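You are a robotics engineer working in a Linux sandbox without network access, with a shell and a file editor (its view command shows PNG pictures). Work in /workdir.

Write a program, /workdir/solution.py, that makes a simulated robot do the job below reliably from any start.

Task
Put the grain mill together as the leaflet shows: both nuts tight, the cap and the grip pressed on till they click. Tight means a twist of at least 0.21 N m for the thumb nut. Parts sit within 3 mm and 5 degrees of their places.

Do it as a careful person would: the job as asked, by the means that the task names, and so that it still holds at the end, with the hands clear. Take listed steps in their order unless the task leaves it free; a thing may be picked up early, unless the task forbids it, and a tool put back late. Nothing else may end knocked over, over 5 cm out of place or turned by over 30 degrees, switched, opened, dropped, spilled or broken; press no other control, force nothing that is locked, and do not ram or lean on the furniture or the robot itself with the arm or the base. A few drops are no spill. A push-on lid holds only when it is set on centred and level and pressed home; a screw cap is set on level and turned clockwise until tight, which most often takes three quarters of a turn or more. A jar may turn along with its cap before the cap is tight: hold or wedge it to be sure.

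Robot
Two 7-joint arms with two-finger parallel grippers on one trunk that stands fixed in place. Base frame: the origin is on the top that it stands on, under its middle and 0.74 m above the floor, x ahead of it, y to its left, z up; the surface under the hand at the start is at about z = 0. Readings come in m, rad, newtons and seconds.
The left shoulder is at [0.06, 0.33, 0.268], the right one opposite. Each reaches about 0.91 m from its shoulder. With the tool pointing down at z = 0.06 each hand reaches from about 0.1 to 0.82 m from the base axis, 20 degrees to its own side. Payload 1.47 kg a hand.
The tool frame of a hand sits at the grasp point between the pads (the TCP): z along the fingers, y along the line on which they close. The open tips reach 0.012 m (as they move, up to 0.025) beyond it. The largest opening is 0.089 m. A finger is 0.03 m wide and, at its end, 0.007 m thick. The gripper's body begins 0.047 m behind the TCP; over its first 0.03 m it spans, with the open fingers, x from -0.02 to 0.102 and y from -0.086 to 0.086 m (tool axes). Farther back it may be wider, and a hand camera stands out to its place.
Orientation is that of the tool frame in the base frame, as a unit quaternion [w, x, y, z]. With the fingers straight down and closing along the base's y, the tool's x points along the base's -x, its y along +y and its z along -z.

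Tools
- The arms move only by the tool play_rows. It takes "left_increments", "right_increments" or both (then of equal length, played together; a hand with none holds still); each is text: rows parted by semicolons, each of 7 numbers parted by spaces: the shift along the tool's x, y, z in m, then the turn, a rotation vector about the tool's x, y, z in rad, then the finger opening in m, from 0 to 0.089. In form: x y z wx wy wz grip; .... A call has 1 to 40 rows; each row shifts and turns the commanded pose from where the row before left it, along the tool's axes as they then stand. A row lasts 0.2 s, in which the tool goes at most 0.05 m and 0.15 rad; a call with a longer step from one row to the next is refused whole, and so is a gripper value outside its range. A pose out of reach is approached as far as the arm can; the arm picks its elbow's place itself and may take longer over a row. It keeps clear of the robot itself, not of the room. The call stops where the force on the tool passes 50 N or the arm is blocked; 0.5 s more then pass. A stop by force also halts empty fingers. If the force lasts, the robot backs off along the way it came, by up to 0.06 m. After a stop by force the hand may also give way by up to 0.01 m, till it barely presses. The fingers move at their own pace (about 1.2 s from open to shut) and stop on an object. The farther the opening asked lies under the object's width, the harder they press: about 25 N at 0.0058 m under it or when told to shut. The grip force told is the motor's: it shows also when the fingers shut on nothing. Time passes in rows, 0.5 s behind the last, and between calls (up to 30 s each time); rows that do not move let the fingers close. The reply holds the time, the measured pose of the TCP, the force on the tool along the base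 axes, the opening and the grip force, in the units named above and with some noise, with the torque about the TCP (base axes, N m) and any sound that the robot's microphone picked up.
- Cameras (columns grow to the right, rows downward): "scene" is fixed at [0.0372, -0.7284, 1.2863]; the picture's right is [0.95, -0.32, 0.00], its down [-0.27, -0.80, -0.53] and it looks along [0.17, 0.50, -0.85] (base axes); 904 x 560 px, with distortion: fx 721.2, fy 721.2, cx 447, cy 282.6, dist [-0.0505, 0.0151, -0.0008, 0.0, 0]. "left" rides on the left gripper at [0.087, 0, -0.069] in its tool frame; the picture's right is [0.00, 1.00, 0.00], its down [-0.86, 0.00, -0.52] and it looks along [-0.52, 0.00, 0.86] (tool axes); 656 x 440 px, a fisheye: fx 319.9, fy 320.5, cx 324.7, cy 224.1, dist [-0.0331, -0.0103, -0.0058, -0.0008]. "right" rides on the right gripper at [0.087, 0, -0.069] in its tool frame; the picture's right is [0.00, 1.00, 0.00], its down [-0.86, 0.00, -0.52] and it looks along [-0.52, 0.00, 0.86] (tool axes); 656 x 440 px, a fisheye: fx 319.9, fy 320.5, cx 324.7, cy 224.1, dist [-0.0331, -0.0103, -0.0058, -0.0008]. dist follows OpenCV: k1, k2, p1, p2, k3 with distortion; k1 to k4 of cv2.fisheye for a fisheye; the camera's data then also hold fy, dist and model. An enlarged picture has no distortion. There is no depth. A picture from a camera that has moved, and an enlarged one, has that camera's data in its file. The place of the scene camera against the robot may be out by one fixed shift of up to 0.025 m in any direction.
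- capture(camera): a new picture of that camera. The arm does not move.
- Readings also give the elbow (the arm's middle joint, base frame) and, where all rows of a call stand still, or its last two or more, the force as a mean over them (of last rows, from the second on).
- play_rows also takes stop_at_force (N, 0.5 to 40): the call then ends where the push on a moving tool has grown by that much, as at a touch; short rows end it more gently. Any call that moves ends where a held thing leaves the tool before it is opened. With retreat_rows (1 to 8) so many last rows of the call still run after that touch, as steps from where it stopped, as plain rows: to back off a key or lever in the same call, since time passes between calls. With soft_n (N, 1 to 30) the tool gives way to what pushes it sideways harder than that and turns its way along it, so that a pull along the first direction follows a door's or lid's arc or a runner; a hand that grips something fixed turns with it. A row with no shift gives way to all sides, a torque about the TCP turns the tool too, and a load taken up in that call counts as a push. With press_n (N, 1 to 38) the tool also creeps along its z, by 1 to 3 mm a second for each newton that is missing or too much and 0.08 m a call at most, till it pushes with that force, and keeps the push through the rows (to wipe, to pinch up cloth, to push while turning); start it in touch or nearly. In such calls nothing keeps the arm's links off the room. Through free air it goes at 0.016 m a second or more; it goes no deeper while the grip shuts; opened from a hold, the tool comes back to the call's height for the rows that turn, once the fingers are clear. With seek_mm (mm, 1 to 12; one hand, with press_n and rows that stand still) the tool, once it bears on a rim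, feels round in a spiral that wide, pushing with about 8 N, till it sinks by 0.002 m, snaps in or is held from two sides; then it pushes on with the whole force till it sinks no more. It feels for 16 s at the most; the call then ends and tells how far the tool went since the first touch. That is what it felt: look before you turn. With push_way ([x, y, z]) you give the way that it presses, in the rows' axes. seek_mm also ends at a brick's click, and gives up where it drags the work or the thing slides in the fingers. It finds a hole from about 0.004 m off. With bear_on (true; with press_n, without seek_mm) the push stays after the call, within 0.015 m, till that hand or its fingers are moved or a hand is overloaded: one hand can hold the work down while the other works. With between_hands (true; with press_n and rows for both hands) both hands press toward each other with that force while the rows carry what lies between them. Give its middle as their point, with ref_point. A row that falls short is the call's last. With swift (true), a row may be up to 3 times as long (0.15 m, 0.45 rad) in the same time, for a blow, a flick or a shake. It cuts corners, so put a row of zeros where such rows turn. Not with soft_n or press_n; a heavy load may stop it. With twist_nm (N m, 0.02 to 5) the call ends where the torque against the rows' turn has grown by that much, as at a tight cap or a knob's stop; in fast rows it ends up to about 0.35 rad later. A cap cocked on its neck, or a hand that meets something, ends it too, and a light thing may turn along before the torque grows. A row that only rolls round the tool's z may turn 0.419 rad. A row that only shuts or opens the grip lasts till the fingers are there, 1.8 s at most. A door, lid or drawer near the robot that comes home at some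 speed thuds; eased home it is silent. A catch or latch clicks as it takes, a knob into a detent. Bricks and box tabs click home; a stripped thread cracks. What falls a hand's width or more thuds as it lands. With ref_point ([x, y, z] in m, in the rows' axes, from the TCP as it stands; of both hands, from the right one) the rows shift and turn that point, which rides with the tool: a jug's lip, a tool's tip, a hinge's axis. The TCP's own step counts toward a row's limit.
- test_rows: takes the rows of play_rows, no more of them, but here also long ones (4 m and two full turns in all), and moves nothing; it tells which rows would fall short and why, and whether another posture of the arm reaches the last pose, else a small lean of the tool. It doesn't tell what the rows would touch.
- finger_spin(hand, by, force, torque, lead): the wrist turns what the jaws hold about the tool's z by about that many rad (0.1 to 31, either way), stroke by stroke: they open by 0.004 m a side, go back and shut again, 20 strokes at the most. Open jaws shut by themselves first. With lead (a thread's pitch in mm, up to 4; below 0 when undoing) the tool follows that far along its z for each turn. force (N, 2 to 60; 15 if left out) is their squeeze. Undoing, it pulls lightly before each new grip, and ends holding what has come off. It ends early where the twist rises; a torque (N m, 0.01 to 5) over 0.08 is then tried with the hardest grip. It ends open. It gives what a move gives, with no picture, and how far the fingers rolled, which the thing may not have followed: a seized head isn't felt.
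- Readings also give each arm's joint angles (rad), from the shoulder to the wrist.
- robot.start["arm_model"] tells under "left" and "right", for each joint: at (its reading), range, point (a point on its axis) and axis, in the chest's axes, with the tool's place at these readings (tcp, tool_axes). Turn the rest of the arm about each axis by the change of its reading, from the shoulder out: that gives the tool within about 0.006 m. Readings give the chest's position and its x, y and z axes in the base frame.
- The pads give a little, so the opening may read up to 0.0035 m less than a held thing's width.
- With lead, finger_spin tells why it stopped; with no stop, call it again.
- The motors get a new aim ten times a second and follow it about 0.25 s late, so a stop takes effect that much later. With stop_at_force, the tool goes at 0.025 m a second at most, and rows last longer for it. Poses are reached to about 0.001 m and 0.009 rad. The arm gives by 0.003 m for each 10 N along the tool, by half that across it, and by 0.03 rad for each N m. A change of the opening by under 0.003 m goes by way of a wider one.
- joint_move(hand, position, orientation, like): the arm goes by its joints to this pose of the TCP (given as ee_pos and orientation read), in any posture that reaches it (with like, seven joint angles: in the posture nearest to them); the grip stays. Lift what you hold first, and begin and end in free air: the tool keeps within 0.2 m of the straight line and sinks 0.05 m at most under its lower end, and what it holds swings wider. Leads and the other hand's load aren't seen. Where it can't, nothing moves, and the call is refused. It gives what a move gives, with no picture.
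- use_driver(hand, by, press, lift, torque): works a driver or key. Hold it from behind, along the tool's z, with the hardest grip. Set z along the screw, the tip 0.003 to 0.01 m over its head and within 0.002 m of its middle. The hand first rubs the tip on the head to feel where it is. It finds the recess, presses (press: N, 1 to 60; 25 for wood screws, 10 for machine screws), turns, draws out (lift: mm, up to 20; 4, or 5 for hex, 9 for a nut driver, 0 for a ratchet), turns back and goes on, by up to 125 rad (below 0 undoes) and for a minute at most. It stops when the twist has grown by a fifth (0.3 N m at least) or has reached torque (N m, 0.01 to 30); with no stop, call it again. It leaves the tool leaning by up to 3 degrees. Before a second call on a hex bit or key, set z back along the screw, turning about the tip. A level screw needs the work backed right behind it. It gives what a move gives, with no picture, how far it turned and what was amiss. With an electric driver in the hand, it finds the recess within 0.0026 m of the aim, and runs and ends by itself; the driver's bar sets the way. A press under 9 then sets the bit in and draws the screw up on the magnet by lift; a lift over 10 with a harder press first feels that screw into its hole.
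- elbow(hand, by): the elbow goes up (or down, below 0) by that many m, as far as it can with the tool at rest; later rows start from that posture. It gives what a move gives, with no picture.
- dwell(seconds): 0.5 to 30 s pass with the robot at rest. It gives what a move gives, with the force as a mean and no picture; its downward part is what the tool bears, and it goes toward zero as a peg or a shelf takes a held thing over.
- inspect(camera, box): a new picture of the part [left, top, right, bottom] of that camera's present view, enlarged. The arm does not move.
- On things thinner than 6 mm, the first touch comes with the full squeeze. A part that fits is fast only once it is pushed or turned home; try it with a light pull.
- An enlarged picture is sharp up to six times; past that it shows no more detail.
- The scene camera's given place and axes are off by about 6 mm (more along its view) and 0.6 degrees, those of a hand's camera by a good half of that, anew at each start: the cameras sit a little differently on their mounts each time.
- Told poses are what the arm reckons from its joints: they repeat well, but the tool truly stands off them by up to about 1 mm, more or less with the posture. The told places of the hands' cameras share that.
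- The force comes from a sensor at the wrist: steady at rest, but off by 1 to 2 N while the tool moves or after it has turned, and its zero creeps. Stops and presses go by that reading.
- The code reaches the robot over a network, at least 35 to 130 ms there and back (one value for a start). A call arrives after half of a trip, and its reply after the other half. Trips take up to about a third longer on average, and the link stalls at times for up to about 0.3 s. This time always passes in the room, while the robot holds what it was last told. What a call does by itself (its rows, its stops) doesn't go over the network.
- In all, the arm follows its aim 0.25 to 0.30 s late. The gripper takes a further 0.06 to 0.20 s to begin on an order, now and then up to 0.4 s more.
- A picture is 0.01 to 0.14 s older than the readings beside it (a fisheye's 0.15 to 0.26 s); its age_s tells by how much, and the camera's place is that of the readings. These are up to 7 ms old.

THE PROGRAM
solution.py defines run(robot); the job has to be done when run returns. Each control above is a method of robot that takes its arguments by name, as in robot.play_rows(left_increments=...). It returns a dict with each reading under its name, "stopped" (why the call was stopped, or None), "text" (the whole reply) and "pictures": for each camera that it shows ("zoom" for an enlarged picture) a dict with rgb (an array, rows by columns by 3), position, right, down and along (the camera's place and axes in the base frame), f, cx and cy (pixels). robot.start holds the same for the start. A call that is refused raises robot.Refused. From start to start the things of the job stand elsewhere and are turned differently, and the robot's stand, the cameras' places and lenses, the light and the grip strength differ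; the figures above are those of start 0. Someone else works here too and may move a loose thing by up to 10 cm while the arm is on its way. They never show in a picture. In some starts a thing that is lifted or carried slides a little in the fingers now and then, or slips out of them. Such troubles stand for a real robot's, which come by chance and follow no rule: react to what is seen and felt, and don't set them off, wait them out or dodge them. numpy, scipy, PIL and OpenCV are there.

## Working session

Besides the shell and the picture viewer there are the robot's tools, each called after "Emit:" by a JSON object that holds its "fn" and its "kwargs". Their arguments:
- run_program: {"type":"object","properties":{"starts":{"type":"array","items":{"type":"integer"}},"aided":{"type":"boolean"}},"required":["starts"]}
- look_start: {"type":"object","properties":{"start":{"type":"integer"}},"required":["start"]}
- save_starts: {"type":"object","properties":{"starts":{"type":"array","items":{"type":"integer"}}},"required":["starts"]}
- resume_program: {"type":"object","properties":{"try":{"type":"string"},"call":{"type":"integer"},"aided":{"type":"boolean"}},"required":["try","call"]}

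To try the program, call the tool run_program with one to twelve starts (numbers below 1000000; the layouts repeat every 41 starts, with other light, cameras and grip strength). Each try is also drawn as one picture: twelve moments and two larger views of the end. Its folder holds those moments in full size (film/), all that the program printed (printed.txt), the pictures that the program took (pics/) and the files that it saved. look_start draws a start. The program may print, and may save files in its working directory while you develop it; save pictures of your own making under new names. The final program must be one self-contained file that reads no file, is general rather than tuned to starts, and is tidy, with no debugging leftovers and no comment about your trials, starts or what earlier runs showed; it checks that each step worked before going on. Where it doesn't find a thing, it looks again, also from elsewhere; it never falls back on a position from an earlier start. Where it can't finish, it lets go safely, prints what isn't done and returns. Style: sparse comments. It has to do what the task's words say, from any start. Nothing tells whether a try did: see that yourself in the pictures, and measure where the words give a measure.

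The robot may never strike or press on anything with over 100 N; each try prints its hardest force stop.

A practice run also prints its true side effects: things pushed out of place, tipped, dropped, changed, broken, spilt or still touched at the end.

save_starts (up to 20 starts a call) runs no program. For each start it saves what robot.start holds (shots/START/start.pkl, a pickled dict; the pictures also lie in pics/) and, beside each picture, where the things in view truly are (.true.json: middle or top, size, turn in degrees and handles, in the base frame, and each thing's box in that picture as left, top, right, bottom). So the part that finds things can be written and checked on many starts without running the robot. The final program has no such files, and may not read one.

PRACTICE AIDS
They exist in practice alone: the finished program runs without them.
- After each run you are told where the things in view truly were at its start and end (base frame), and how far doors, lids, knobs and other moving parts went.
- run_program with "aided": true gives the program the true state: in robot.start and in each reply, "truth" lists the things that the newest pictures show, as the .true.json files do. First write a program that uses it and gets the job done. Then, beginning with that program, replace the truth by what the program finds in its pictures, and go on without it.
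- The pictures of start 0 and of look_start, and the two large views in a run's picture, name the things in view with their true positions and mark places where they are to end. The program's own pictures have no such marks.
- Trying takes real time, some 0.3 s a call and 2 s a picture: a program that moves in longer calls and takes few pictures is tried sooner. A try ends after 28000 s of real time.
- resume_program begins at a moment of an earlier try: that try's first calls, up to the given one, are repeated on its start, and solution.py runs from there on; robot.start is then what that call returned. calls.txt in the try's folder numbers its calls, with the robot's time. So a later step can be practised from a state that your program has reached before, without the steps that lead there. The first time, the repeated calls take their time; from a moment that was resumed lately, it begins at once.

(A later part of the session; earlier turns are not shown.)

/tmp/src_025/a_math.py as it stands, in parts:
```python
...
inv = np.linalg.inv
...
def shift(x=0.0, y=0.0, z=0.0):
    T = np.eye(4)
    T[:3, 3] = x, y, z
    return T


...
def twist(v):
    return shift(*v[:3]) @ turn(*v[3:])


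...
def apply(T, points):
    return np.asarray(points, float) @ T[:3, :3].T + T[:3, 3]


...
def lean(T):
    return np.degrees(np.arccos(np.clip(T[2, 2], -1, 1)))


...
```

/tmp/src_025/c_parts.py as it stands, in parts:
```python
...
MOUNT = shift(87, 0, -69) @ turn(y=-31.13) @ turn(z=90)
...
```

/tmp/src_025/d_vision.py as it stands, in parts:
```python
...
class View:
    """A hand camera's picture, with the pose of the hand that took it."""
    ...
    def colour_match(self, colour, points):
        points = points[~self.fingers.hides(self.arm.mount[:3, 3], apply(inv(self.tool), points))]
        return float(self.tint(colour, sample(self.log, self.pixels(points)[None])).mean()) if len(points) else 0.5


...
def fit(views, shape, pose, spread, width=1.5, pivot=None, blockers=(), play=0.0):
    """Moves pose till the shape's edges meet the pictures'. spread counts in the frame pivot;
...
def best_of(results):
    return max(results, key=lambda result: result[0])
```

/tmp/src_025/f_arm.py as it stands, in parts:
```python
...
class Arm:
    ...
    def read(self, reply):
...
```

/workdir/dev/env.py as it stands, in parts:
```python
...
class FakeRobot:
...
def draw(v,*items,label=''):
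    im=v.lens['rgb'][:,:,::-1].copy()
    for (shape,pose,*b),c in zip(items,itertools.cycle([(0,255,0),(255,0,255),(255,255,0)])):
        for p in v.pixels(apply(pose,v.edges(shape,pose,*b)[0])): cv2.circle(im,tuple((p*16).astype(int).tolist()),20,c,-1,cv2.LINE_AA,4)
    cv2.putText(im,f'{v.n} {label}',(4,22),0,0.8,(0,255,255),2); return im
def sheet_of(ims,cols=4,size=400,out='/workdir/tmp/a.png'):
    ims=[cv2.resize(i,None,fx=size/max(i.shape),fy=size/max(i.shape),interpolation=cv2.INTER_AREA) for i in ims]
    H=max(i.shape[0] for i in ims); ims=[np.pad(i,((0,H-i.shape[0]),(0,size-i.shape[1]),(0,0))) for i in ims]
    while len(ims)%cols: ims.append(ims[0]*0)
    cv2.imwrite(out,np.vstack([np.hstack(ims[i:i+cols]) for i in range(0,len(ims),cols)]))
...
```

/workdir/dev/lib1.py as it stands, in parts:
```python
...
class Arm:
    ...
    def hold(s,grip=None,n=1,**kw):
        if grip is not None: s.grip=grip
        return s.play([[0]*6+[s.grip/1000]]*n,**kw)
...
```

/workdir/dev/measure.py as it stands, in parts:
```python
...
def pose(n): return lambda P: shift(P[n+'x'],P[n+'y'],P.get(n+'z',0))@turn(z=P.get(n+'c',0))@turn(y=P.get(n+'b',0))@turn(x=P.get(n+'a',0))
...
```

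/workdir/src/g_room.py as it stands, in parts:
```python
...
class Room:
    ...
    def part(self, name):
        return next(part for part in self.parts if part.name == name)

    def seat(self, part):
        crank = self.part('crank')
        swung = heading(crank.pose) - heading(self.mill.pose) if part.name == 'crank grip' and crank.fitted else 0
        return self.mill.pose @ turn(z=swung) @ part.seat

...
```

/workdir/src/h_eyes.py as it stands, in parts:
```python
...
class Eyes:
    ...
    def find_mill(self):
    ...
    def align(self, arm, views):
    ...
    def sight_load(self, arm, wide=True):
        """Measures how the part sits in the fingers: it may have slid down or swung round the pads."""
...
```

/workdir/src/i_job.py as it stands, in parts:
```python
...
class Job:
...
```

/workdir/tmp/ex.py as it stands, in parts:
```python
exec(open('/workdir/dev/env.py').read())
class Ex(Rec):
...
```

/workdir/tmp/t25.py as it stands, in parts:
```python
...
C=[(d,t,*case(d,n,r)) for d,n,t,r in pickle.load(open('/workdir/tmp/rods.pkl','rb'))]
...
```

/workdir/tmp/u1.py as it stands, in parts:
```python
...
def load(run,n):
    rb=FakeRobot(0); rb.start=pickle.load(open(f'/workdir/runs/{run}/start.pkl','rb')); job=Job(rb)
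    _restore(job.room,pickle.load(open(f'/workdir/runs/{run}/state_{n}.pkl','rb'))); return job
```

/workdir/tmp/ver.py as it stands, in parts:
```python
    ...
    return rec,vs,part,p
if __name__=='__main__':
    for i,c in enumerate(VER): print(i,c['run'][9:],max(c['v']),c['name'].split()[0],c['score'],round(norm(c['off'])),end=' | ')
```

```bash
cd /workdir && cat > tmp/w2.py <<'EOF'
exec(open('dev/env.py').read())
def picmap(run):
    calls=[l.split() for l in open(f'runs/{run}/calls.txt')]
    calls=[int(c[0]) for c in calls if len(c)>3 and c[3] in('inspect','capture')]
    pics=sorted(p for p in glob.glob(f'runs/{run}/pics/*.png') if not os.path.basename(p).startswith('000'))
    assert len(calls)==len(pics),(len(calls),len(pics))
    return dict(zip(calls,pics))
if __name__=='__main__' and len(sys.argv)>1:
    m=picmap(sys.argv[1]); ims=[]
    for n in m:
        if int(sys.argv[2])<=n<=int(sys.argv[3]):
            im=cv2.imread(m[n]); cv2.putText(im,str(n),(4,50),0,2,(0,255,255),3); ims.append(im)
    sheet_of(ims,cols=4,size=480)
EOF
python tmp/w2.py 026_start23 396 440; cat src/d_vision.py | sed -n 1,140p
```

```text
# ---------------------------------------------------------------- vision

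def ramp(values, low, high):
    return np.clip((values - low) / (high - low), 0, 1)


def colour_cast(rgb):
    """The camera's tint, taken from the grey table and walls."""
    log = np.log(rgb[:300:2, 80:-80:2].reshape(-1, 3) + 16.0)
    log -= log.mean(1, keepdims=True)
    cast = np.median(log, axis=0)
    for share in (70, 55, 40):
        away = norm(log - cast, axis=1)
        cast = np.median(log[away <= np.percentile(away, share)], axis=0)
    return cast


class View:
    """A hand camera's picture, with the pose of the hand that took it."""

    def __init__(self, picture, arm):
        self.arm, self.tool, self.fingers = arm, arm.pose.copy(), gripper(round(arm.width))
        self.lens = picture
        self.load = [(arm.load.shape, arm.pose @ arm.hold)] if arm.load else []
        self.size = np.array(picture['rgb'].shape[1::-1])
        self.log = cv2.GaussianBlur(np.log(picture['rgb'].astype(np.float32) + 16), (0, 0), 0.8)
        self.grain = max(0.012, 1.5 * float(np.median(norm(self.log[2::4, ::4] - self.log[:-2:4, ::4], axis=2))))

    @property
    def camera(self):
        return self.tool @ self.arm.mount

    def pixels(self, points):
        return project(self.lens, apply(inv(self.camera), points))

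    def edges(self, shape, pose, blockers=()):
        """The edge points and tangents of shape that this picture can show, in the shape's frame."""
        eye = self.camera[:3, 3]
        points, tangents, seen = shape.outline(apply(inv(pose), eye))
        world = apply(pose, points)
        uv = self.pixels(world)
        seen = seen & ((uv > 4) & (uv < self.size - 5)).all(1)
        load = [held for held in self.load if held[0] is not shape]
        for solid, place in ((shape, pose), (self.fingers, self.tool), *load, *blockers):
            back = inv(place)
            seen &= ~solid.hides(apply(back, eye), apply(back, world), 0.25 if solid is not self.fingers else -0.3)
        seen = np.flatnonzero(seen)
        if abs(pose[2, 2]) < 0.5:  # rims seen edge-on: points on the same spot count once
            seen = seen[np.unique((uv[seen] * norm(eye - pose[:3, 3]) / self.lens['f'] / 3).round(), True, axis=0)[1]]
        return points[seen], tangents[seen]

    def steps(self, uv, normals, reach):
        """Offsets (px) and strengths of the changes of colour across each edge point."""
        along = np.arange(-reach - 2, reach + 3)
        grid = uv[:, None] + along[:, None] * normals[:, None]
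        side = normals[:, None, ::-1] * (1, -1)
        profile = np.mean([sample(self.log, grid + k * side) for k in (-3, -1.5, 0, 1.5, 3)], axis=0)
        slope = norm(profile[:, 2:] - profile[:, :-2], axis=2) / 2
        a, b, c = slope[:, :-2], slope[:, 1:-1], slope[:, 2:]
        peak = (b >= a) & (b > c)
        offsets = along[2:-2] + peak * 0.5 * (a - c) / np.minimum(a - 2 * b + c, -1e-9)
        return offsets, peak * b * b / (b * b + self.grain ** 2)

    def tint(self, colour, log):
        """How much each pixel has the named colour, 0 to 1."""
        red, green, blue = np.moveaxis(log - self.arm.cast, -1, 0)
        a, b = red - green, green - blue
        if colour == 'wood':
            return ramp(a, 0.06, 0.12) * ramp(b, 0.06, 0.12) * ramp(b - 2.2 * a, 0.2, 0.05)
        if colour == 'brass':
            return ramp(b - 1.5 * a, 0.03, 0.15) * ramp(a, -0.12, -0.04) * ramp(b, 0.08, 0.2)
        if colour == 'red':
            return ramp(a - 2 * abs(b), 0.1, 0.25)
        if colour == 'green':
            return ramp(-a, 0.08, 0.16)
        neutral = ramp(np.hypot(a, b), 0.25, 0.15)
        if colour == 'black':
            return neutral * ramp(np.median(self.log[::8, ::8, 1]) - green, 0.05, 0.4)
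        return neutral if colour in ('grey', 'steel') else np.ones_like(a)

    def colour_match(self, colour, points):
        points = points[~self.fingers.hides(self.arm.mount[:3, 3], apply(inv(self.tool), points))]
        return float(self.tint(colour, sample(self.log, self.pixels(points)[None])).mean()) if len(points) else 0.5


def project(lens, points):
    across = np.maximum(norm(points[..., :2], axis=-1, keepdims=True), 1e-9)
    angle = np.arctan2(across, points[..., 2:])
    if lens.get('model') == 'fisheye':
        bent = angle * np.polyval([*lens['dist'][::-1], 1], np.minimum(angle, 1.1) ** 2)
    else:
        bent = np.tan(np.minimum(angle, 1.5))
    return points[..., :2] * (bent / across) * (lens['f'], lens.get('fy', lens['f'])) + (lens['cx'], lens['cy'])


def sample(image, uv):
    return cv2.remap(image, uv.astype(np.float32), None, cv2.INTER_LINEAR, borderMode=cv2.BORDER_REPLICATE)


def search(view, part, poses, reach, cell, count=3):
    """Slides each of the poses over the table by up to reach; gives the best (score, pose) pairs."""
    eye, centre = view.camera[:3, 3], part.focus(poses[0])
    wide, radius = reach > 60, norm((apply(poses[0], part.shape.hull) - centre)[:, :2], axis=1).max()
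    margin = int(1.3 * radius / cell) + 4 + (0 if wide else int(20 / cell))
    span = np.arange(-margin - int(reach / cell), margin + int(reach / cell) + 1) * cell
    plane = centre + np.stack(np.broadcast_arrays(span[None], span[:, None], 0), -1)
    coarse = cell * view.lens['f'] / norm(centre - eye)
    patch = sample(cv2.GaussianBlur(view.log, (0, 0), max(0.3, 0.35 * coarse)), view.pixels(plane))
    gy, gx = np.gradient(patch, axis=(0, 1))
    energy = (gx * gx + gy * gy).sum(2) + 0.06 ** 2
    colour = part.hue(poses[0])
    hue = view.tint(colour, patch)
    if wide and colour in ('steel', 'brass'):  # metal gleams
        gleam = ramp(cv2.morphologyEx(patch[..., 1], cv2.MORPH_TOPHAT, np.ones((int(20 / cell),) * 2)), 0.05, 0.3)
        hue = hue * gleam if colour == 'steel' else np.maximum(hue, 0.7 * gleam)
    field = np.dstack([(gx * gx - gy * gy).sum(2) / energy, 2 * (gx * gy).sum(2) / energy, hue]).astype(np.float32)

    def flatten(points):
        flat = points if wide else eye + (points - eye) * (centre[2] - eye[2]) / (points[:, 2:] - eye[2])
        return (flat - centre)[:, :2] / cell + margin

    best, which = -9.0, 0
    for index, pose in enumerate(poses):
        if wide and not upright(pose):
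            above = apply(inv(pose), centre + (0, 0, 1000))
            points, tangents, seen = part.shape.outline(above)
            seen &= ~part.shape.hides(above, points) & (abs(tangents @ pose[2, :3]) < 0.6)
            points, tangents, probes = points[seen], tangents[seen], part.probes
        elif wide:
            level = abs(part.shape.points[:, 2] - part.face) < 4.5
            points, tangents = part.shape.points[level], part.shape.tangents[level]
            probes = part.probes[abs(part.probes[:, 2] - part.face) < 15]
        else:
            (points, tangents), probes = view.edges(part.shape, pose), part.probes
        at = flatten(apply(pose, points))
        tx, ty = unit(flatten(apply(pose, points + 0.1 * tangents)) - at).T
        kernel = np.zeros((2 * margin + 1, 2 * margin + 1, 3), np.float32)
        for where, values in ((at, np.c_[ty * ty - tx * tx, -2 * tx * ty, 0 * tx]),
                              (flatten(apply(pose, probes)), np.tile((0, 0, 1), (len(probes), 1)))):
            inside = (abs(where - margin) < margin).all(1)
```

View /workdir/tmp/a.png

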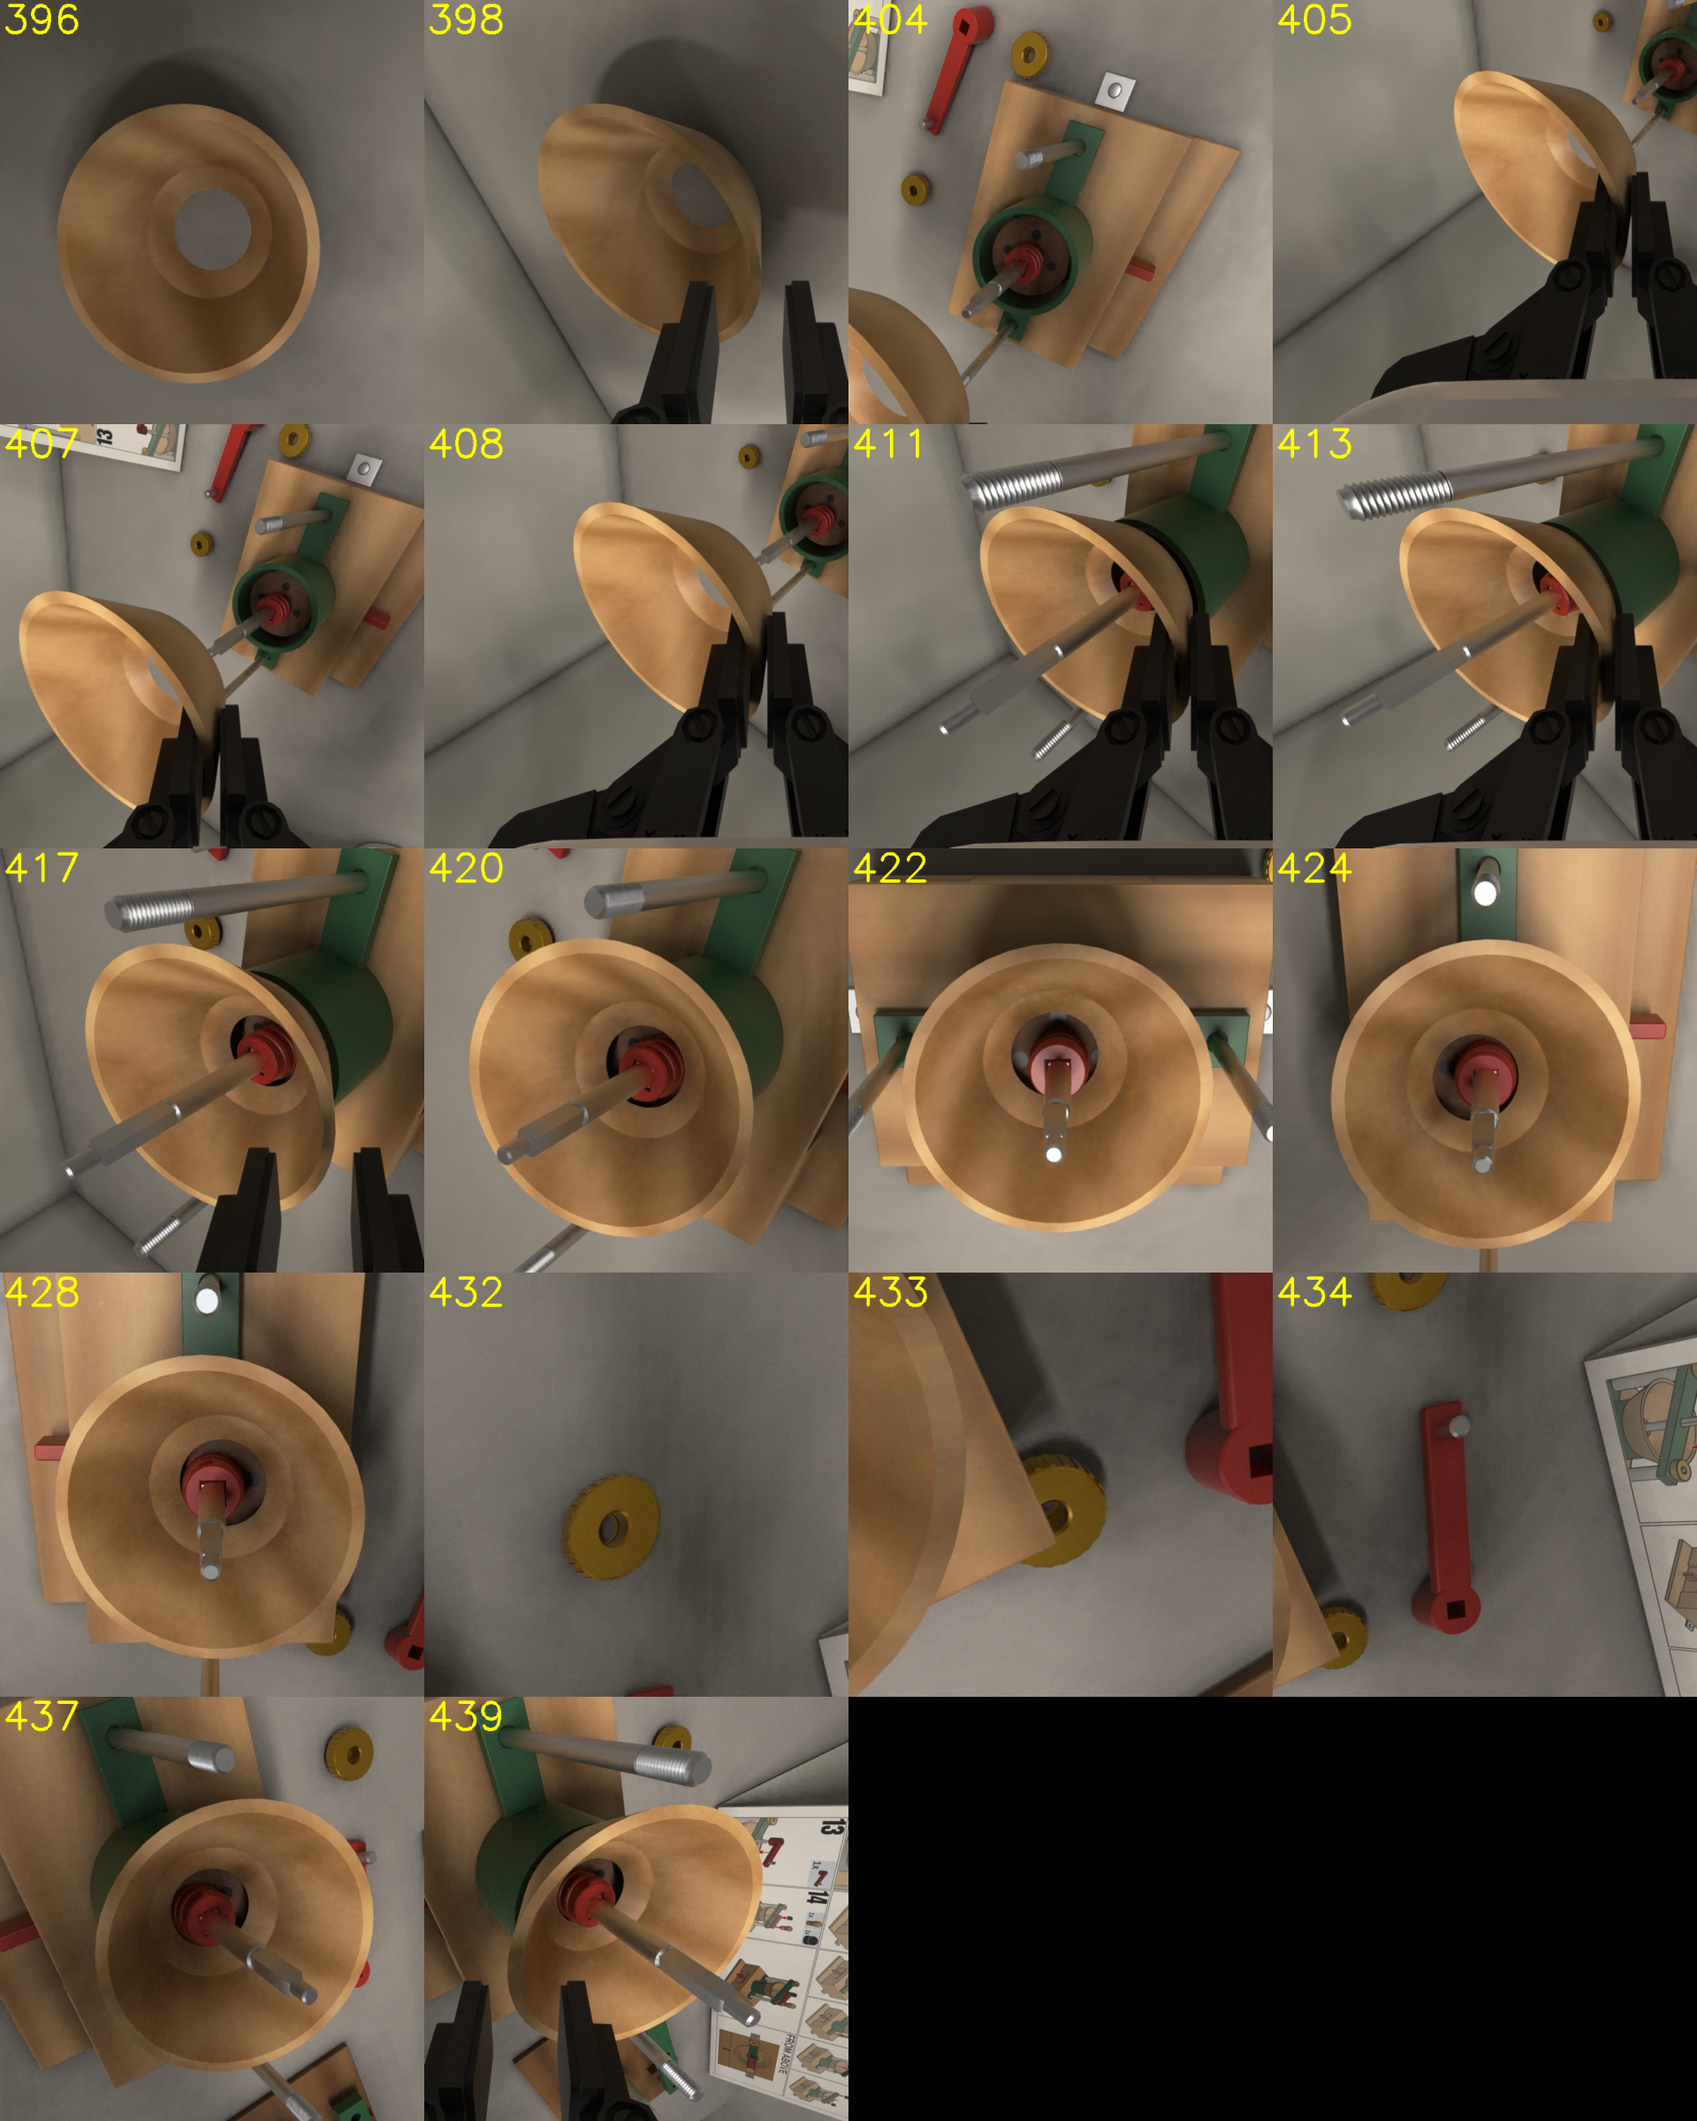

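Emit:
{"fn": "save_starts", "kwargs": {"starts": [23,27]}}

```text
shots/23: start.pkl, pics/000_scene.true.json, pics/000_right.true.json, pics/000_left.true.json
shots/27: start.pkl, pics/000_scene.true.json, pics/000_right.true.json, pics/000_left.true.json
```

```bash
cd /workdir && sed -n 160,238p src/d_vision.py; cat src/b_shape.py; sed -n 1,150p src/c_parts.py; ls dev
```

```text
def adjust(sights, model, spread, widths):
    """Least squares on edges. sights: (view, points, tangents); model(values) gives each sight's pose in
    its camera; spread: how far each value is expected to stray from 0; widths: search widths in mm.
    Gives the values and, for each sight, the share of its edges that were met."""
    values, spread = np.zeros(len(spread)), np.asarray(spread, float)
    free = np.flatnonzero(spread)
    for width in widths:
        poses = model(values)
        nudged = [model(values + 0.01 * np.eye(len(values))[i]) for i in free]
        H, g, shares = np.diag(spread[free] ** -2.0), -values[free] / spread[free] ** 2, []
        for k, (view, points, tangents) in enumerate(sights):
            local = apply(poses[k], points)
            uv = project(view.lens, local)
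            normals = unit(project(view.lens, apply(poses[k], points + 0.1 * tangents)) - uv)[:, ::-1] * (1, -1)
            scale = view.lens['f'] / np.median(local[:, 2])
            sigma = max(width * scale, 1.0)
            offsets, strengths = view.steps(uv, normals, int(2.5 * sigma) + 1)
            weights = strengths * np.exp(-0.5 * (offsets / sigma) ** 2)
            error, weight = offsets[np.arange(len(uv)), weights.argmax(1)], weights.max(1)
            J = np.array([((project(view.lens, apply(n[k], points)) - uv) * normals).sum(1) / 0.01 for n in nudged])
            trust = weight / max(sigma, 0.3 * scale) ** 2
            H, g = H + (J * trust) @ J.T, g + (J * trust) @ error
            shares.append(float(weight.mean()))
        values[free] += np.linalg.solve(H, g)
    return values, shares


def narrowing(width):
    return np.r_[np.geomspace(width, 0.2, 8), 0.2, 0.2]


def fit(views, shape, pose, spread, width=1.5, pivot=None, blockers=(), play=0.0):
    """Moves pose till the shape's edges meet the pictures'. spread counts in the frame pivot;
    play is how far the views may disagree."""
    pivot = shift(*pose[:3, 3]) if pivot is None else pivot
    sights = [(view, *view.edges(shape, pose, blockers)) for view in views]
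    sights = [sight for sight in sights if len(sight[1]) >= 10]
    if not sights:
        return 0.0, pose
    before, after = [inv(sight[0].camera) @ pivot for sight in sights], inv(pivot) @ pose

    def model(values):
        moved = twist(values[:6]) @ after
        return [shift(*aside) @ camera @ moved for camera, aside in zip(before, values[6:].reshape(-1, 2))]

    values, shares = adjust(sights, model, np.r_[spread, np.full(2 * len(sights), play)], narrowing(width))
    return float(np.mean(shares)), pivot @ twist(values[:6]) @ after


def carve(views, part, pose):
    """Poses near pose, at any slope, in which the part stays within patches of its colour in all views."""
    middle, points = apply(pose, part.shape.middle), part.shape.cloud[::3] - part.shape.middle
    fields = []
    for view in views:
        outside = (view.tint(part.colour, view.log) < 0.5).astype(np.uint8)
        scale = norm(view.camera[:3, 3] - middle) / view.lens['f']
        fields.append(cv2.GaussianBlur(cv2.distanceTransform(outside, cv2.DIST_L2, 5), (0, 0), 2) * float(scale))

    def misses(values, start):
        world = middle + apply(twist(values) @ start, points)
        return np.ravel([sample(field, view.pixels(world)[None]) for field, view in zip(fields, views)])

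    def slopes(values, start):
        return np.transpose([misses(values + step, start) - misses(values - step, start) for step in np.eye(6) / 2])

    results = []
    for yaw, tip in itertools.product(range(0, 360, 45), ((0, 0), (90, 0), (-90, 0), (180, 0), SIDE)):
        start = turn(z=yaw) @ turn(*tip)
        result = least_squares(misses, np.zeros(6), slopes, loss='soft_l1', x_scale=20, max_nfev=25, args=(start,))
        results.append((result.cost, shift(*middle) @ twist(result.x) @ start @ shift(*-part.shape.middle)))
    return [pose for _, pose in sorted(results, key=lambda result: result[0])[:12]]


def best_of(results):
    return max(results, key=lambda result: result[0])


# ---------------------------------------------------------------- shapes

def ring(r, z, x=0.0, y=0.0, n=16):
    a = (np.arange(n) + 0.5) * 2 * np.pi / n
    return np.c_[x + r * np.cos(a), y + r * np.sin(a), np.full(n, z)]


def corners(xs, ys, zs):
    return np.array(list(itertools.product(xs, ys, zs)), float)


class Shape:
    """The edges by which a thing is seen, and the convex solids that it fills."""

    def __init__(self):
        self.points, self.tangents = np.zeros((0, 3)), np.zeros((0, 3))
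        self.flanks = np.zeros((0, 5))
        self.bulges = 0  # so many of the first points show only from above, as the outline
        self.solids, self.facets, self.hull = [], [], np.zeros((0, 3))

    def edge(self, points, tangents):
        self.points = np.vstack([self.points, points])
        self.tangents = np.vstack([self.tangents, unit(np.broadcast_to(tangents, points.shape))])
        return self

    def line(self, a, b, n=8):
        a, b = np.array(a, float), np.array(b, float)
        return self.edge(a + np.linspace(0.12, 0.88, n)[:, None] * (b - a), b - a)

    def circle(self, r, z, x=0.0, y=0.0, n=32):
        return self.edge(ring(r, z, x, y, n), np.cross([0, 0, 1], ring(1, 0, n=n)))

    def frame(self, xs, ys, z, n=8):
        for x, y in zip(xs, ys):
            self.line((x, ys[0], z), (x, ys[1], z), n).line((xs[0], y, z), (xs[1], y, z), n)
        return self

    def solid(self, points):
        convex = ConvexHull(points)
        self.solids.append(np.unique(convex.equations.round(5), axis=0))
        self.facets.extend(points[convex.simplices])
        self.hull = np.vstack([self.hull, points])
        self.low, self.high = self.hull.min(0), self.hull.max(0)
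        self.middle = (self.low + self.high) / 2
        self.radius = norm(self.hull - self.middle, axis=1).max()
        return self

    def box(self, xs, ys, zs, n=0):
        for x, y in itertools.product(xs, ys):
            self.line((x, y, zs[0]), (x, y, zs[1]), n)
        return self.solid(corners(xs, ys, zs))

    def drum(self, r, z0, z1, x=0.0, y=0.0, n=6, top=None):
        top = r if top is None else top
        rows = [(x, y, z0 + k * (z1 - z0), r + k * (top - r), (top - r) / (z1 - z0))
                for k in np.linspace(0.1, 0.9, n)]
        self.flanks = np.vstack([self.flanks, *rows])
        return self.solid(np.vstack([ring(r, z0, x, y), ring(top, z1, x, y)]))

    def outline(self, eye):
        """Edge points and tangents, with the round flanks' outlines as seen from eye."""
        x, y, z, r, slope = self.flanks.T
        far = np.hypot(eye[0] - x, eye[1] - y)
        cosine = (r + slope * (eye[2] - z)) / np.maximum(far, 1e-6)
        seen = abs(cosine) < 0.9
        points, tangents = [self.points], [self.tangents]
        for side in (1, -1):
            a = np.arctan2(eye[1] - y, eye[0] - x) + side * np.arccos(cosine.clip(-1, 1))
            points.append(np.c_[x + r * np.cos(a), y + r * np.sin(a), z])
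            tangents.append(unit(np.c_[slope * np.cos(a), slope * np.sin(a), np.ones(len(a))]))
        shown = np.arange(len(self.points)) >= self.bulges * (eye[2] < np.hypot(*eye[:2]))
        return np.vstack(points), np.vstack(tangents), np.r_[shown, seen, seen]

    def hides(self, eye, points, slack=0.25):
        hidden, rays = np.zeros(len(points), bool), eye - points - 15 * unit(eye - points)
        for planes in self.solids:
            start = points @ planes[:, :3].T + planes[:, 3] + slack
            rate = rays @ planes[:, :3].T
            at = -start / np.where(abs(rate) < 1e-9, 1e-9, rate)
            hidden |= np.where(rate < 0, at, 0).max(1) < np.where(rate >= 0, at, 1).min(1)
        return hidden

    def distance(self, points):
        return np.min([(points @ p[:, :3].T + p[:, 3]).max(1) for p in self.solids], axis=0)

    def cloud(self):
        """Points all over the surface."""
        points = []
        for facet in self.facets:
            n = int(norm(facet - np.roll(facet, 1, 0), axis=1).max() / 4) + 1
            i, j = np.triu_indices(n + 1)
            points.append(np.c_[i, j - i, n - j] / n @ facet)
        points = np.vstack(points)
        return np.vstack([self.hull, points[np.unique((points / 6).round(), axis=0, return_index=True)[1]]])


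# ---------------------------------------------------------------- the gripper

DOWN = np.diag([-1.0, 1.0, -1.0, 1.0])
MOUNT = shift(87, 0, -69) @ turn(y=-31.13) @ turn(z=90)
OPEN = 89.0


def hand_at(point, yaw=0.0, tilt=0.0):
    """Fingers down, the camera toward -x at yaw 0; tilt leans the hand to the camera's side."""
    return shift(*point) @ turn(z=yaw) @ DOWN @ turn(y=-tilt)


def tip_reach(opening):
    return np.sqrt(55 ** 2 - (opening / 2 - 9.5) ** 2) - 30.4


@functools.lru_cache(None)
def gripper(opening):
    """The gripper's solids in the tool frame."""
    pad, tip = opening / 2, tip_reach(opening)
    knuckle = np.interp(opening, [0, 30, 89], [56, 67, 87])
    back = np.interp(opening, [0, 30, 89], [-36, -43, -67])
    cube = shift(92, 0, -83.5) @ turn(y=-31)
    blocks = [np.vstack([corners((-20, 30), (-50, 50), (-47,)), corners((-38, 38), (-44, 44), (-150,))]),
              corners((-58, -25), (-18, 18), (-122, -82)),
              apply(cube, corners((-13, 13), (-13, 13), (-13, 13))),
              apply(cube, corners((-70, -13), (-6, 6), (-9, 3)))]
    for mirror in np.array([(1, 1, 1), (1, -1, 1)]):
        blocks += [corners((-15.5, 15.5), (pad, pad + 7), (tip - 38, tip)) * mirror,
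                   corners((-9, 9), (pad + 7, pad + 14), (tip - 40, tip - 10)) * mirror,
                   np.vstack([corners((-14, 14), (pad + 2, pad + 20), (tip - 39,)),
                              corners((-11, 11), (knuckle - 52, knuckle), (back + 4,))]) * mirror,
                   corners((-8, 8), (45, knuckle), (back - 20, back + 4)) * mirror]
    shape = Shape()
    for block in blocks:
        shape.solid(block)
    return shape


def clasp(width, tip, yaw=0.0, tilt=0.0, x=0.0, y=0.0, inset=9.0):
    """Tool pose for gripping round the upright line at x, y, the fingers' lowest corner at height tip."""
    hand = hand_at((x, y, tip), yaw, tilt) @ shift(-15 * np.sign(tilt), 0, -tip_reach(width))
    return shift(*apply(turn(z=yaw), (-inset * np.sign(tilt), 0, 0))) @ hand


@dataclass(eq=False)
class Grasp:
    pose: np.ndarray
    width: float
    cost: float = 0.0
    rest: np.ndarray = None  # how the part lies once it is set down, if not in the usual way

    @property
    def opening(self):
        return min(OPEN, round(self.width + 12))


# ---------------------------------------------------------------- the parts
# The mill's frame lies on the table under the spindle: x along the rods, y away from the drawer.

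UPRIGHT = np.eye(4)
SIDE, OVER = (0, 90), (0, 180)


@dataclass(eq=False)
class Part:
    name: str
    shape: Shape
    face: float               # height of the face by which it is searched for
    colour: str
    probes: np.ndarray        # points that show that colour
    period: float = 0.0       # turn after which it looks the same; 0 if round
    grasps: list = ()         # with which it can be fitted
    holds: list = ()          # further ones, good for moving it to a better spot
    seat: np.ndarray = None   # its place in the mill's frame
    gates: tuple = (0,)       # heights over the seat at which it meets a step of its mate, highest first
    rests: tuple = (UPRIGHT,)  # how it can lie on the table, the usual way first
    waists: tuple = ()        # where to grip it once it has fallen over, if not round its middle
    hues: tuple = None        # its colours when it stands, lies and is upside down, if they differ
    mark: tuple = None        # a further colour and its points, where only that tells its two ends apart
    plays: tuple = (UPRIGHT,)  # how it can still move once it is fitted
    pose: np.ndarray = None   # None while it is missing
    last: np.ndarray = None   # where it lay before it went missing
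    strayed: bool = False     # it has gone missing, so it may lie in any way and on anything
    fitted: bool = False

    @property
    def turns(self):
        return [turn(z=a) for a in np.arange(0, 360, self.period or 15)]

    @property
    def vivid(self):
        return self.colour in ('red', 'green')

    def hue(self, pose):
        return self.hues[round(lean(pose) / 90)] if self.hues else self.colour

    def alike(self, pose):
        """The poses in which it looks and lies the same."""
        return [pose @ t for t in self.turns if (pose @ t)[2, :3] @ pose[2, :3] > 0.97]

    def nearest(self, pose, other):
        """Of the poses that look like pose, the one that is turned least against other."""
        return max((pose @ t for t in self.turns), key=lambda p: np.trace(other[:3, :3].T @ p[:3, :3]))

    def lose(self):
        self.last = self.last if self.pose is None else self.pose
        self.pose, self.fitted, self.strayed = None, False, True

    def bottom(self, pose):
        return apply(pose, self.shape.hull)[:, 2].min()

    def lying(self, x, y, yaw=0.0, rest=None):
        pose = shift(x, y) @ turn(z=yaw) @ (self.rests[0] if rest is None else rest)
        return shift(z=-self.bottom(pose)) @ pose

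    def flat(self, pose):
        """Of the ways in which it can lie on the table, the one that is nearest to pose."""
        pairs = itertools.product([pose @ t for t in self.turns], self.rests)
        pose, rest = max(pairs, key=lambda pair: pair[0][2, :3] @ pair[1][2, :3])
        flat = self.lying(0, 0, heading(pose @ inv(rest)), rest)
        return shift(*apply(pose - flat, self.shape.middle)[:2]) @ flat

    def focus(self, pose):
        """The point over its middle at the height of the outline that shows from above."""
        x, y, z = self.shape.cloud.mean(0) * (self.period == 360, self.period == 360, 1)
        return apply(pose, (x, y, self.face if upright(pose) else z if lean(pose) < 135 else 0))

    def spins(self, pose, arc):
        """The pose in all headings, so close together that the rim moves by arc from one to the next."""
        pivot, period = self.focus(pose), self.period if abs(pose[2, 2]) > 0.9 else 360
        reach = norm((apply(pose, self.shape.hull) - pivot)[:, :2], axis=1).max()
        count = int(np.radians(period) * reach / arc) + 1
        return [spun(pose, pivot, yaw) for yaw in np.linspace(0, period, count, endpoint=False)]

    def girth_grasps(self, waist, axle, toward, floors, cost, rest):
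        """The grasp that closes along axle, if it fits. floors: (up, gap) that the fingers keep over the table."""
        hand = shift(*waist)
        hand[:3, :3] = np.c_[np.cross(axle, toward), axle, toward]
        for up, gap in floors:
            tips = apply(hand, corners(both(15.5), (0,), (10,))) @ up
            hand = shift(*up * max(0, (self.shape.hull @ up).min() + gap - tips.min())) @ hand
        x, y, z = apply(inv(hand), self.shape.cloud).T
        across = y[(abs(x) < 15.5) & (abs(y) < 50) & (z < 10)]
        width = np.ptp(across) if len(across) else 0
        if width < 5 or abs(across).max() > 41:
            return []
        pads = [corners(range(-15, 16), (y,), range(10)) for y in (across.min(), across.max())]
        contacts = [pad[self.shape.distance(apply(hand, pad)) < 0.3] for pad in pads]
        bite = min(np.minimum(15.5 - abs(c[:, 0]), 10 - c[:, 2]).max(initial=0) for c in contacts)
crop.py
dims.py
drops.py
ed.py
env.py
hooks.py
lib0.py
lib1.py
main_job.py
main_survey.py
many.py
measure.py
mont.py
resume.py
see.py
show.py
stats.py
```

```bash
cd /workdir && cat dev/resume.py; cat > tmp/w3.py <<'EOF'
_argv=sys.argv if 'sys' in globals() else None
import sys; _a=sys.argv; sys.argv=_a[:1]
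exec(open('tmp/w2.py').read()); sys.argv=_a
class Old:
    def __init__(s,run,start):
        s.m=picmap(run); s.job=job=Job(FakeRobot(start)); s.room=room=job.room; s.eyes=job.eyes
        job.eyes.find_mill()
        ns=sorted(s.m)
        for arm,k in zip(room.arms,(0,7)):
            job.eyes.align(arm,[s.view(n,arm) for n in ns[k:k+7]])
            print(ns[k:k+7],arm.side,_d(inv(MOUNT)@arm.mount),_p(room.mill.pose))
    def view(s,n,arm,width=89):
        j=json.load(open(s.m[n][:-3]+'json')); C=np.eye(4); C[:3,:3]=Rotation.from_matrix(np.c_[j['right'],j['down'],j['along']]).as_matrix(); C[:3,3]=np.multiply(j['position'],1000)
        arm.pose=C@inv(MOUNT); arm.width=width
        v=View(dict(j,rgb=cv2.imread(s.m[n])[:,:,::-1]),arm); v.n=n; return v
EOF
cat > tmp/w4.py <<'EOF'
exec(open('tmp/w3.py').read())
ims=[]
for run,st,ns in (('026_start23',23,(405,408,411,413)),('026_start27',27,(415,418,421,423))):
    o=Old(run,st); room=o.room; arm=room.arms[0]; part=room.parts[7]; room.mill.pose=arm.base
    for p in room.parts[:7]: p.pose,p.fitted=room.seat(p),True
    arm.load=part; arm.grasp=min(part.grasps,key=lambda g: inv(g.pose)[1,3]); arm.hold=inv(arm.grasp.pose)
    if st==27:
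        v=o.view(ns[0],arm,7)
        arm.grasp=max(part.grasps,key=lambda g: v.colour_match('wood',apply(arm.pose@inv(g.pose),part.probes))); arm.hold=inv(arm.grasp.pose)
    for i,n in enumerate(ns):
        v=o.view(n,arm,7); o.eyes.close_up=lambda *a: v
        t=time.time(); s=o.eyes.sight_load(arm,wide=i<2)
        print(n,round(s,2),_d(arm.hold@arm.grasp.pose),'rel seat',(arm.pose@arm.hold-room.seat(part))[:3,3],round(lean(arm.pose@arm.hold),1),round(time.time()-t,1))
        ims.append(draw(v,(part.shape,arm.pose@arm.hold),label=f'{s:.2f}'))
        rng=np.random.default_rng(0); pads=arm.pose@shift(z=12)
        sc,P=best_of([fit([v],part.shape,pads@twist(rng.normal(0,(2,1,3,4,3,2)))@shift(z=-12)@inv(arm.grasp.pose),(3,3,3,5,5,5),2.5,pads) for _ in range(60)])
        print('    free',round(sc,2),_d(inv(arm.pose)@P@arm.grasp.pose),(P-room.seat(part))[:3,3],round(lean(P),1))
        ims.append(draw(v,(part.shape,P),label=f'free {sc:.2f}'))
sheet_of(ims,cols=4,size=480)
EOF
python tmp/w4.py; for d in runs/02[3-5]_*; do awk '/===== grain hopper/{f=1} /===== pillar/{f=0} f' $d/log.txt | grep -a 'sight_load' | sed -n '2p;4p' | cut -c1-130 | sed "s#^#${d##*/} #"; done | head -40
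```

```text
# resume.py RUN N [UPTO] -> tmp/resume.py
import sys,pickle,zlib,base64,glob
d=glob.glob(f'/workdir/runs/{sys.argv[1]}')[0]; n=int(sys.argv[2])
start=pickle.load(open(d+'/start.pkl','rb')); start.pop('truth',None)
for p in start['pictures'].values(): p['rgb']=p['rgb']*0
b=base64.b64encode(zlib.compress(pickle.dumps((n,start,pickle.load(open(f'{d}/state_{n}.pkl','rb')))))).decode()
open('/workdir/tmp/resume.py','w').write(f'\n_RESUME = "{b}"\n'+(f'_UPTO={sys.argv[3]}\n' if len(sys.argv)>3 else ''))
[3, 5, 7, 9, 11, 13, 15] left [ 3.18 -2.8   3.58] [0.04 0.28 0.  ] (358.96 -14.91 0.08 h-90.0 l0.0)
[20, 22, 24, 26, 28, 30, 32] right [ 2.47  2.43 -1.  ] [ 0.24 -0.08  0.11] (357.65 -16.57 0.02 h-90.0 l0.1)
405 0.49 [ 0.66 -1.06  0.1 ] [-6.99 -0.76  1.09] rel seat [ -4.74  -1.08 168.8 ] 7.1 6.7
    free 0.82 [-0.03 -2.42  5.  ] [-5.79 -1.06  0.33] [ -0.81   1.35 165.94] 5.9
408 0.65 [ 0.57 -0.73  0.17] [-6.59 -0.56  1.12] rel seat [  0.01  -0.3  129.42] 0.7 1.0
    free 0.86 [ 0.14 -2.35  4.96] [-5.58 -1.15  0.15] [  4.22   2.3  127.17] 1.6
411 0.27 [ 0.57 -0.73  0.17] [-6.59 -0.56  1.12] rel seat [ 0.46 -0.02  4.92] 0.4 0.2
    free 0.86 [-0.59 -0.82  4.98] [-0.81 -0.82  0.92] [6.85 3.28 6.28] 5.7
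413 0.19 [ 0.57 -0.73  0.17] [-6.59 -0.56  1.12] rel seat [ 0.98 -1.68  2.13] 6.8 0.2
    free 0.82 [ 0.15 -0.3   4.97] [ 0.73 -1.22  0.09] [7.52 1.9  5.65] 14.1
[3, 5, 7, 9, 11, 13, 15] left [ 1.12 -2.   -0.59] [ 0.13  0.28 -0.2 ] (258.25 -65.40 -0.26 h-89.8 l0.2)
[19, 21, 23, 25, 27, 29, 31] right [1.91 0.54 0.22] [-0.19 -0.21 -0.07] (259.06 -65.14 -0.07 h-90.1 l0.0)
415 0.32 [0. 0. 0.] [-0.  0.  0.] rel seat [  0.74   1.48 173.7 ] 0.3 6.5
    free 0.35 [4.79 0.81 1.43] [ 4.82 -3.88 -0.25] [  3.38   2.46 168.73] 6.1
418 0.32 [0. 0. 0.] [-0.  0.  0.] rel seat [ -1.85   4.38 141.28] 5.1 6.6
    free 0.35 [3.5  0.74 2.21] [ 4.91 -2.66 -1.09] [  0.3    4.86 135.23] 6.2
421 0.22 [0. 0. 0.] [-0.  0.  0.] rel seat [-1.24  4.19 17.87] 5.2 0.2
    free 0.55 [ 3.94 -1.55  5.57] [1.47 1.35 1.49] [ 0.55  0.17 10.64] 3.0
423 0.31 [0. 0. 0.] [-0.  0.  0.] rel seat [ 0.42  3.42 13.82] 9.1 0.2
    free 0.6 [-0.69 -0.12 10.31] [-1.25  1.85 -1.82] [-4.47 -1.03  6.32] 9.9
023_start44 [368 671s] sight_load 0.83 [-0.05  0.83  0.3 ] [ 1.06 -0.02  0.12] w 8.0
023_start52 [384 682s] sight_load 0.68 [0.06 1.34 1.43] [ 1.72 -0.18  0.38] w 8.0
023_start53 [380 654s] sight_load 0.84 [ 0.02  0.34 -0.17] [ 0.58  0.02 -0.  ] w 7.9
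023_start54 [321 530s] sight_load 0.89 [ 0.27 -0.64 -0.08] [-0.9  -0.14 -0.2 ] w 8.4
023_start54 [326 560s] sight_load 0.54 [ 0.22 -0.2  -0.1 ] [-0.57 -0.21 -0.32] w 8.4
023_start55 [377 705s] sight_load 0.80 [-0.11 -0.78  0.36] [-1.1  -0.02 -0.18] w 8.1
023_start56 [370 622s] sight_load 0.88 [-0.2   0.38  0.42] [ 1.05 -0.03 -0.27] w 8.0
023_start57 [314 556s] sight_load 0.86 [-0.   -0.55 -1.  ] [-0.95 -0.08 -0.06] w 8.5
023_start58 [389 661s] sight_load 0.88 [-0.03 -0.81  0.22] [-1.26 -0.67 -0.14] w 7.9
023_start59 [329 585s] sight_load 0.82 [-0.03  0.09  0.55] [0.84 0.09 0.07] w 8.0
023_start60 [447 839s] sight_load 0.85 [-0.09 -0.27  0.28] [0.35 0.16 0.17] w 7.6
023_start60 [452 869s] sight_load 0.83 [-0.11 -0.39  0.35] [-0.16  0.04  0.21] w 7.6
024_start82 [367 618s] sight_load 0.81 [-0.19 -0.84  0.65] [-1.31  0.23  0.37] w 8.0
024_start83 [303 497s] sight_load 0.73 [-0.11  0.07  0.79] [0.35 0.26 0.17] w 8.0
024_start84 [395 634s] sight_load 0.79 [-0.07 -0.45 -0.05] [-0.74 -0.36 -0.15] w 8.4
024_start85 [473 738s] sight_load 0.84 [-0.14  0.19  2.28] [1.12 0.18 0.2 ] w 8.0
024_start85 [478 767s] sight_load 0.81 [ 0.04 -0.01  1.48] [ 0.37 -1.18  0.17] w 8.0
024_start86 [323 512s] sight_load 0.86 [ 0.02 -0.18 -0.61] [ 0.43 -0.22  0.02] w 8.0
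024_start87 [319 533s] sight_load 0.84 [ 0.11 -0.63  0.26] [-0.89 -0.23  0.16] w 8.0
024_start88 [388 672s] sight_load 0.60 [ 0.32  0.94 -0.42] [ 0.87  0.28 -0.57] w 8.4
024_start89 [340 562s] sight_load 0.86 [-0.05  0.9   0.42] [1.22 0.08 0.03] w 8.0
024_start91 [323 532s] sight_load 0.88 [-0.06 -0.41 -0.36] [-0.76  0.14 -0.14] w 8.3
025_start100 [340 552s] sight_load 0.84 [-0.06  0.37 -0.58] [1.18 0.11 0.17] w 8.4
025_start101 [417 731s] sight_load 0.86 [ 0.07 -0.65  0.47] [-1.4  -0.52  0.09] w 7.9
025_start101 [422 754s] sight_load 0.83 [ 0.06 -0.11  0.17] [ 0.09 -1.2   0.43] w 7.9
025_start85 [313 489s] sight_load 0.85 [-0.12  0.13  1.59] [1.02 0.06 0.29] w 8.0
025_start92 [305 469s] sight_load 0.84 [-0.06 -1.    0.24] [-1.19 -0.5  -0.14] w 8.1
025_start93 [366 627s] sight_load 0.87 [-0.23  0.1   1.13] [ 0.74  0.36 -0.3 ] w 7.6
025_start94 [359 586s] sight_load 0.86 [0.02 0.45 0.69] [ 1.1  -0.05 -0.04] w 8.4
025_start95 [422 720s] sight_load 0.86 [ 0.01 -1.57  0.52] [-3.42 -0.01  0.02] w 8.3
025_start97 [341 555s] sight_load 0.83 [0.57 0.97 1.45] [1.05 0.23 1.44] w 8.0
025_start98 [472 857s] sight_load 0.84 [-0.19  0.71  0.51] [0.87 0.23 0.27] w 8.1
025_start99 [343 547s] sight_load 0.89 [ 0.02 -0.38  0.12] [-0.71  0.01  0.03] w 8.3
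```

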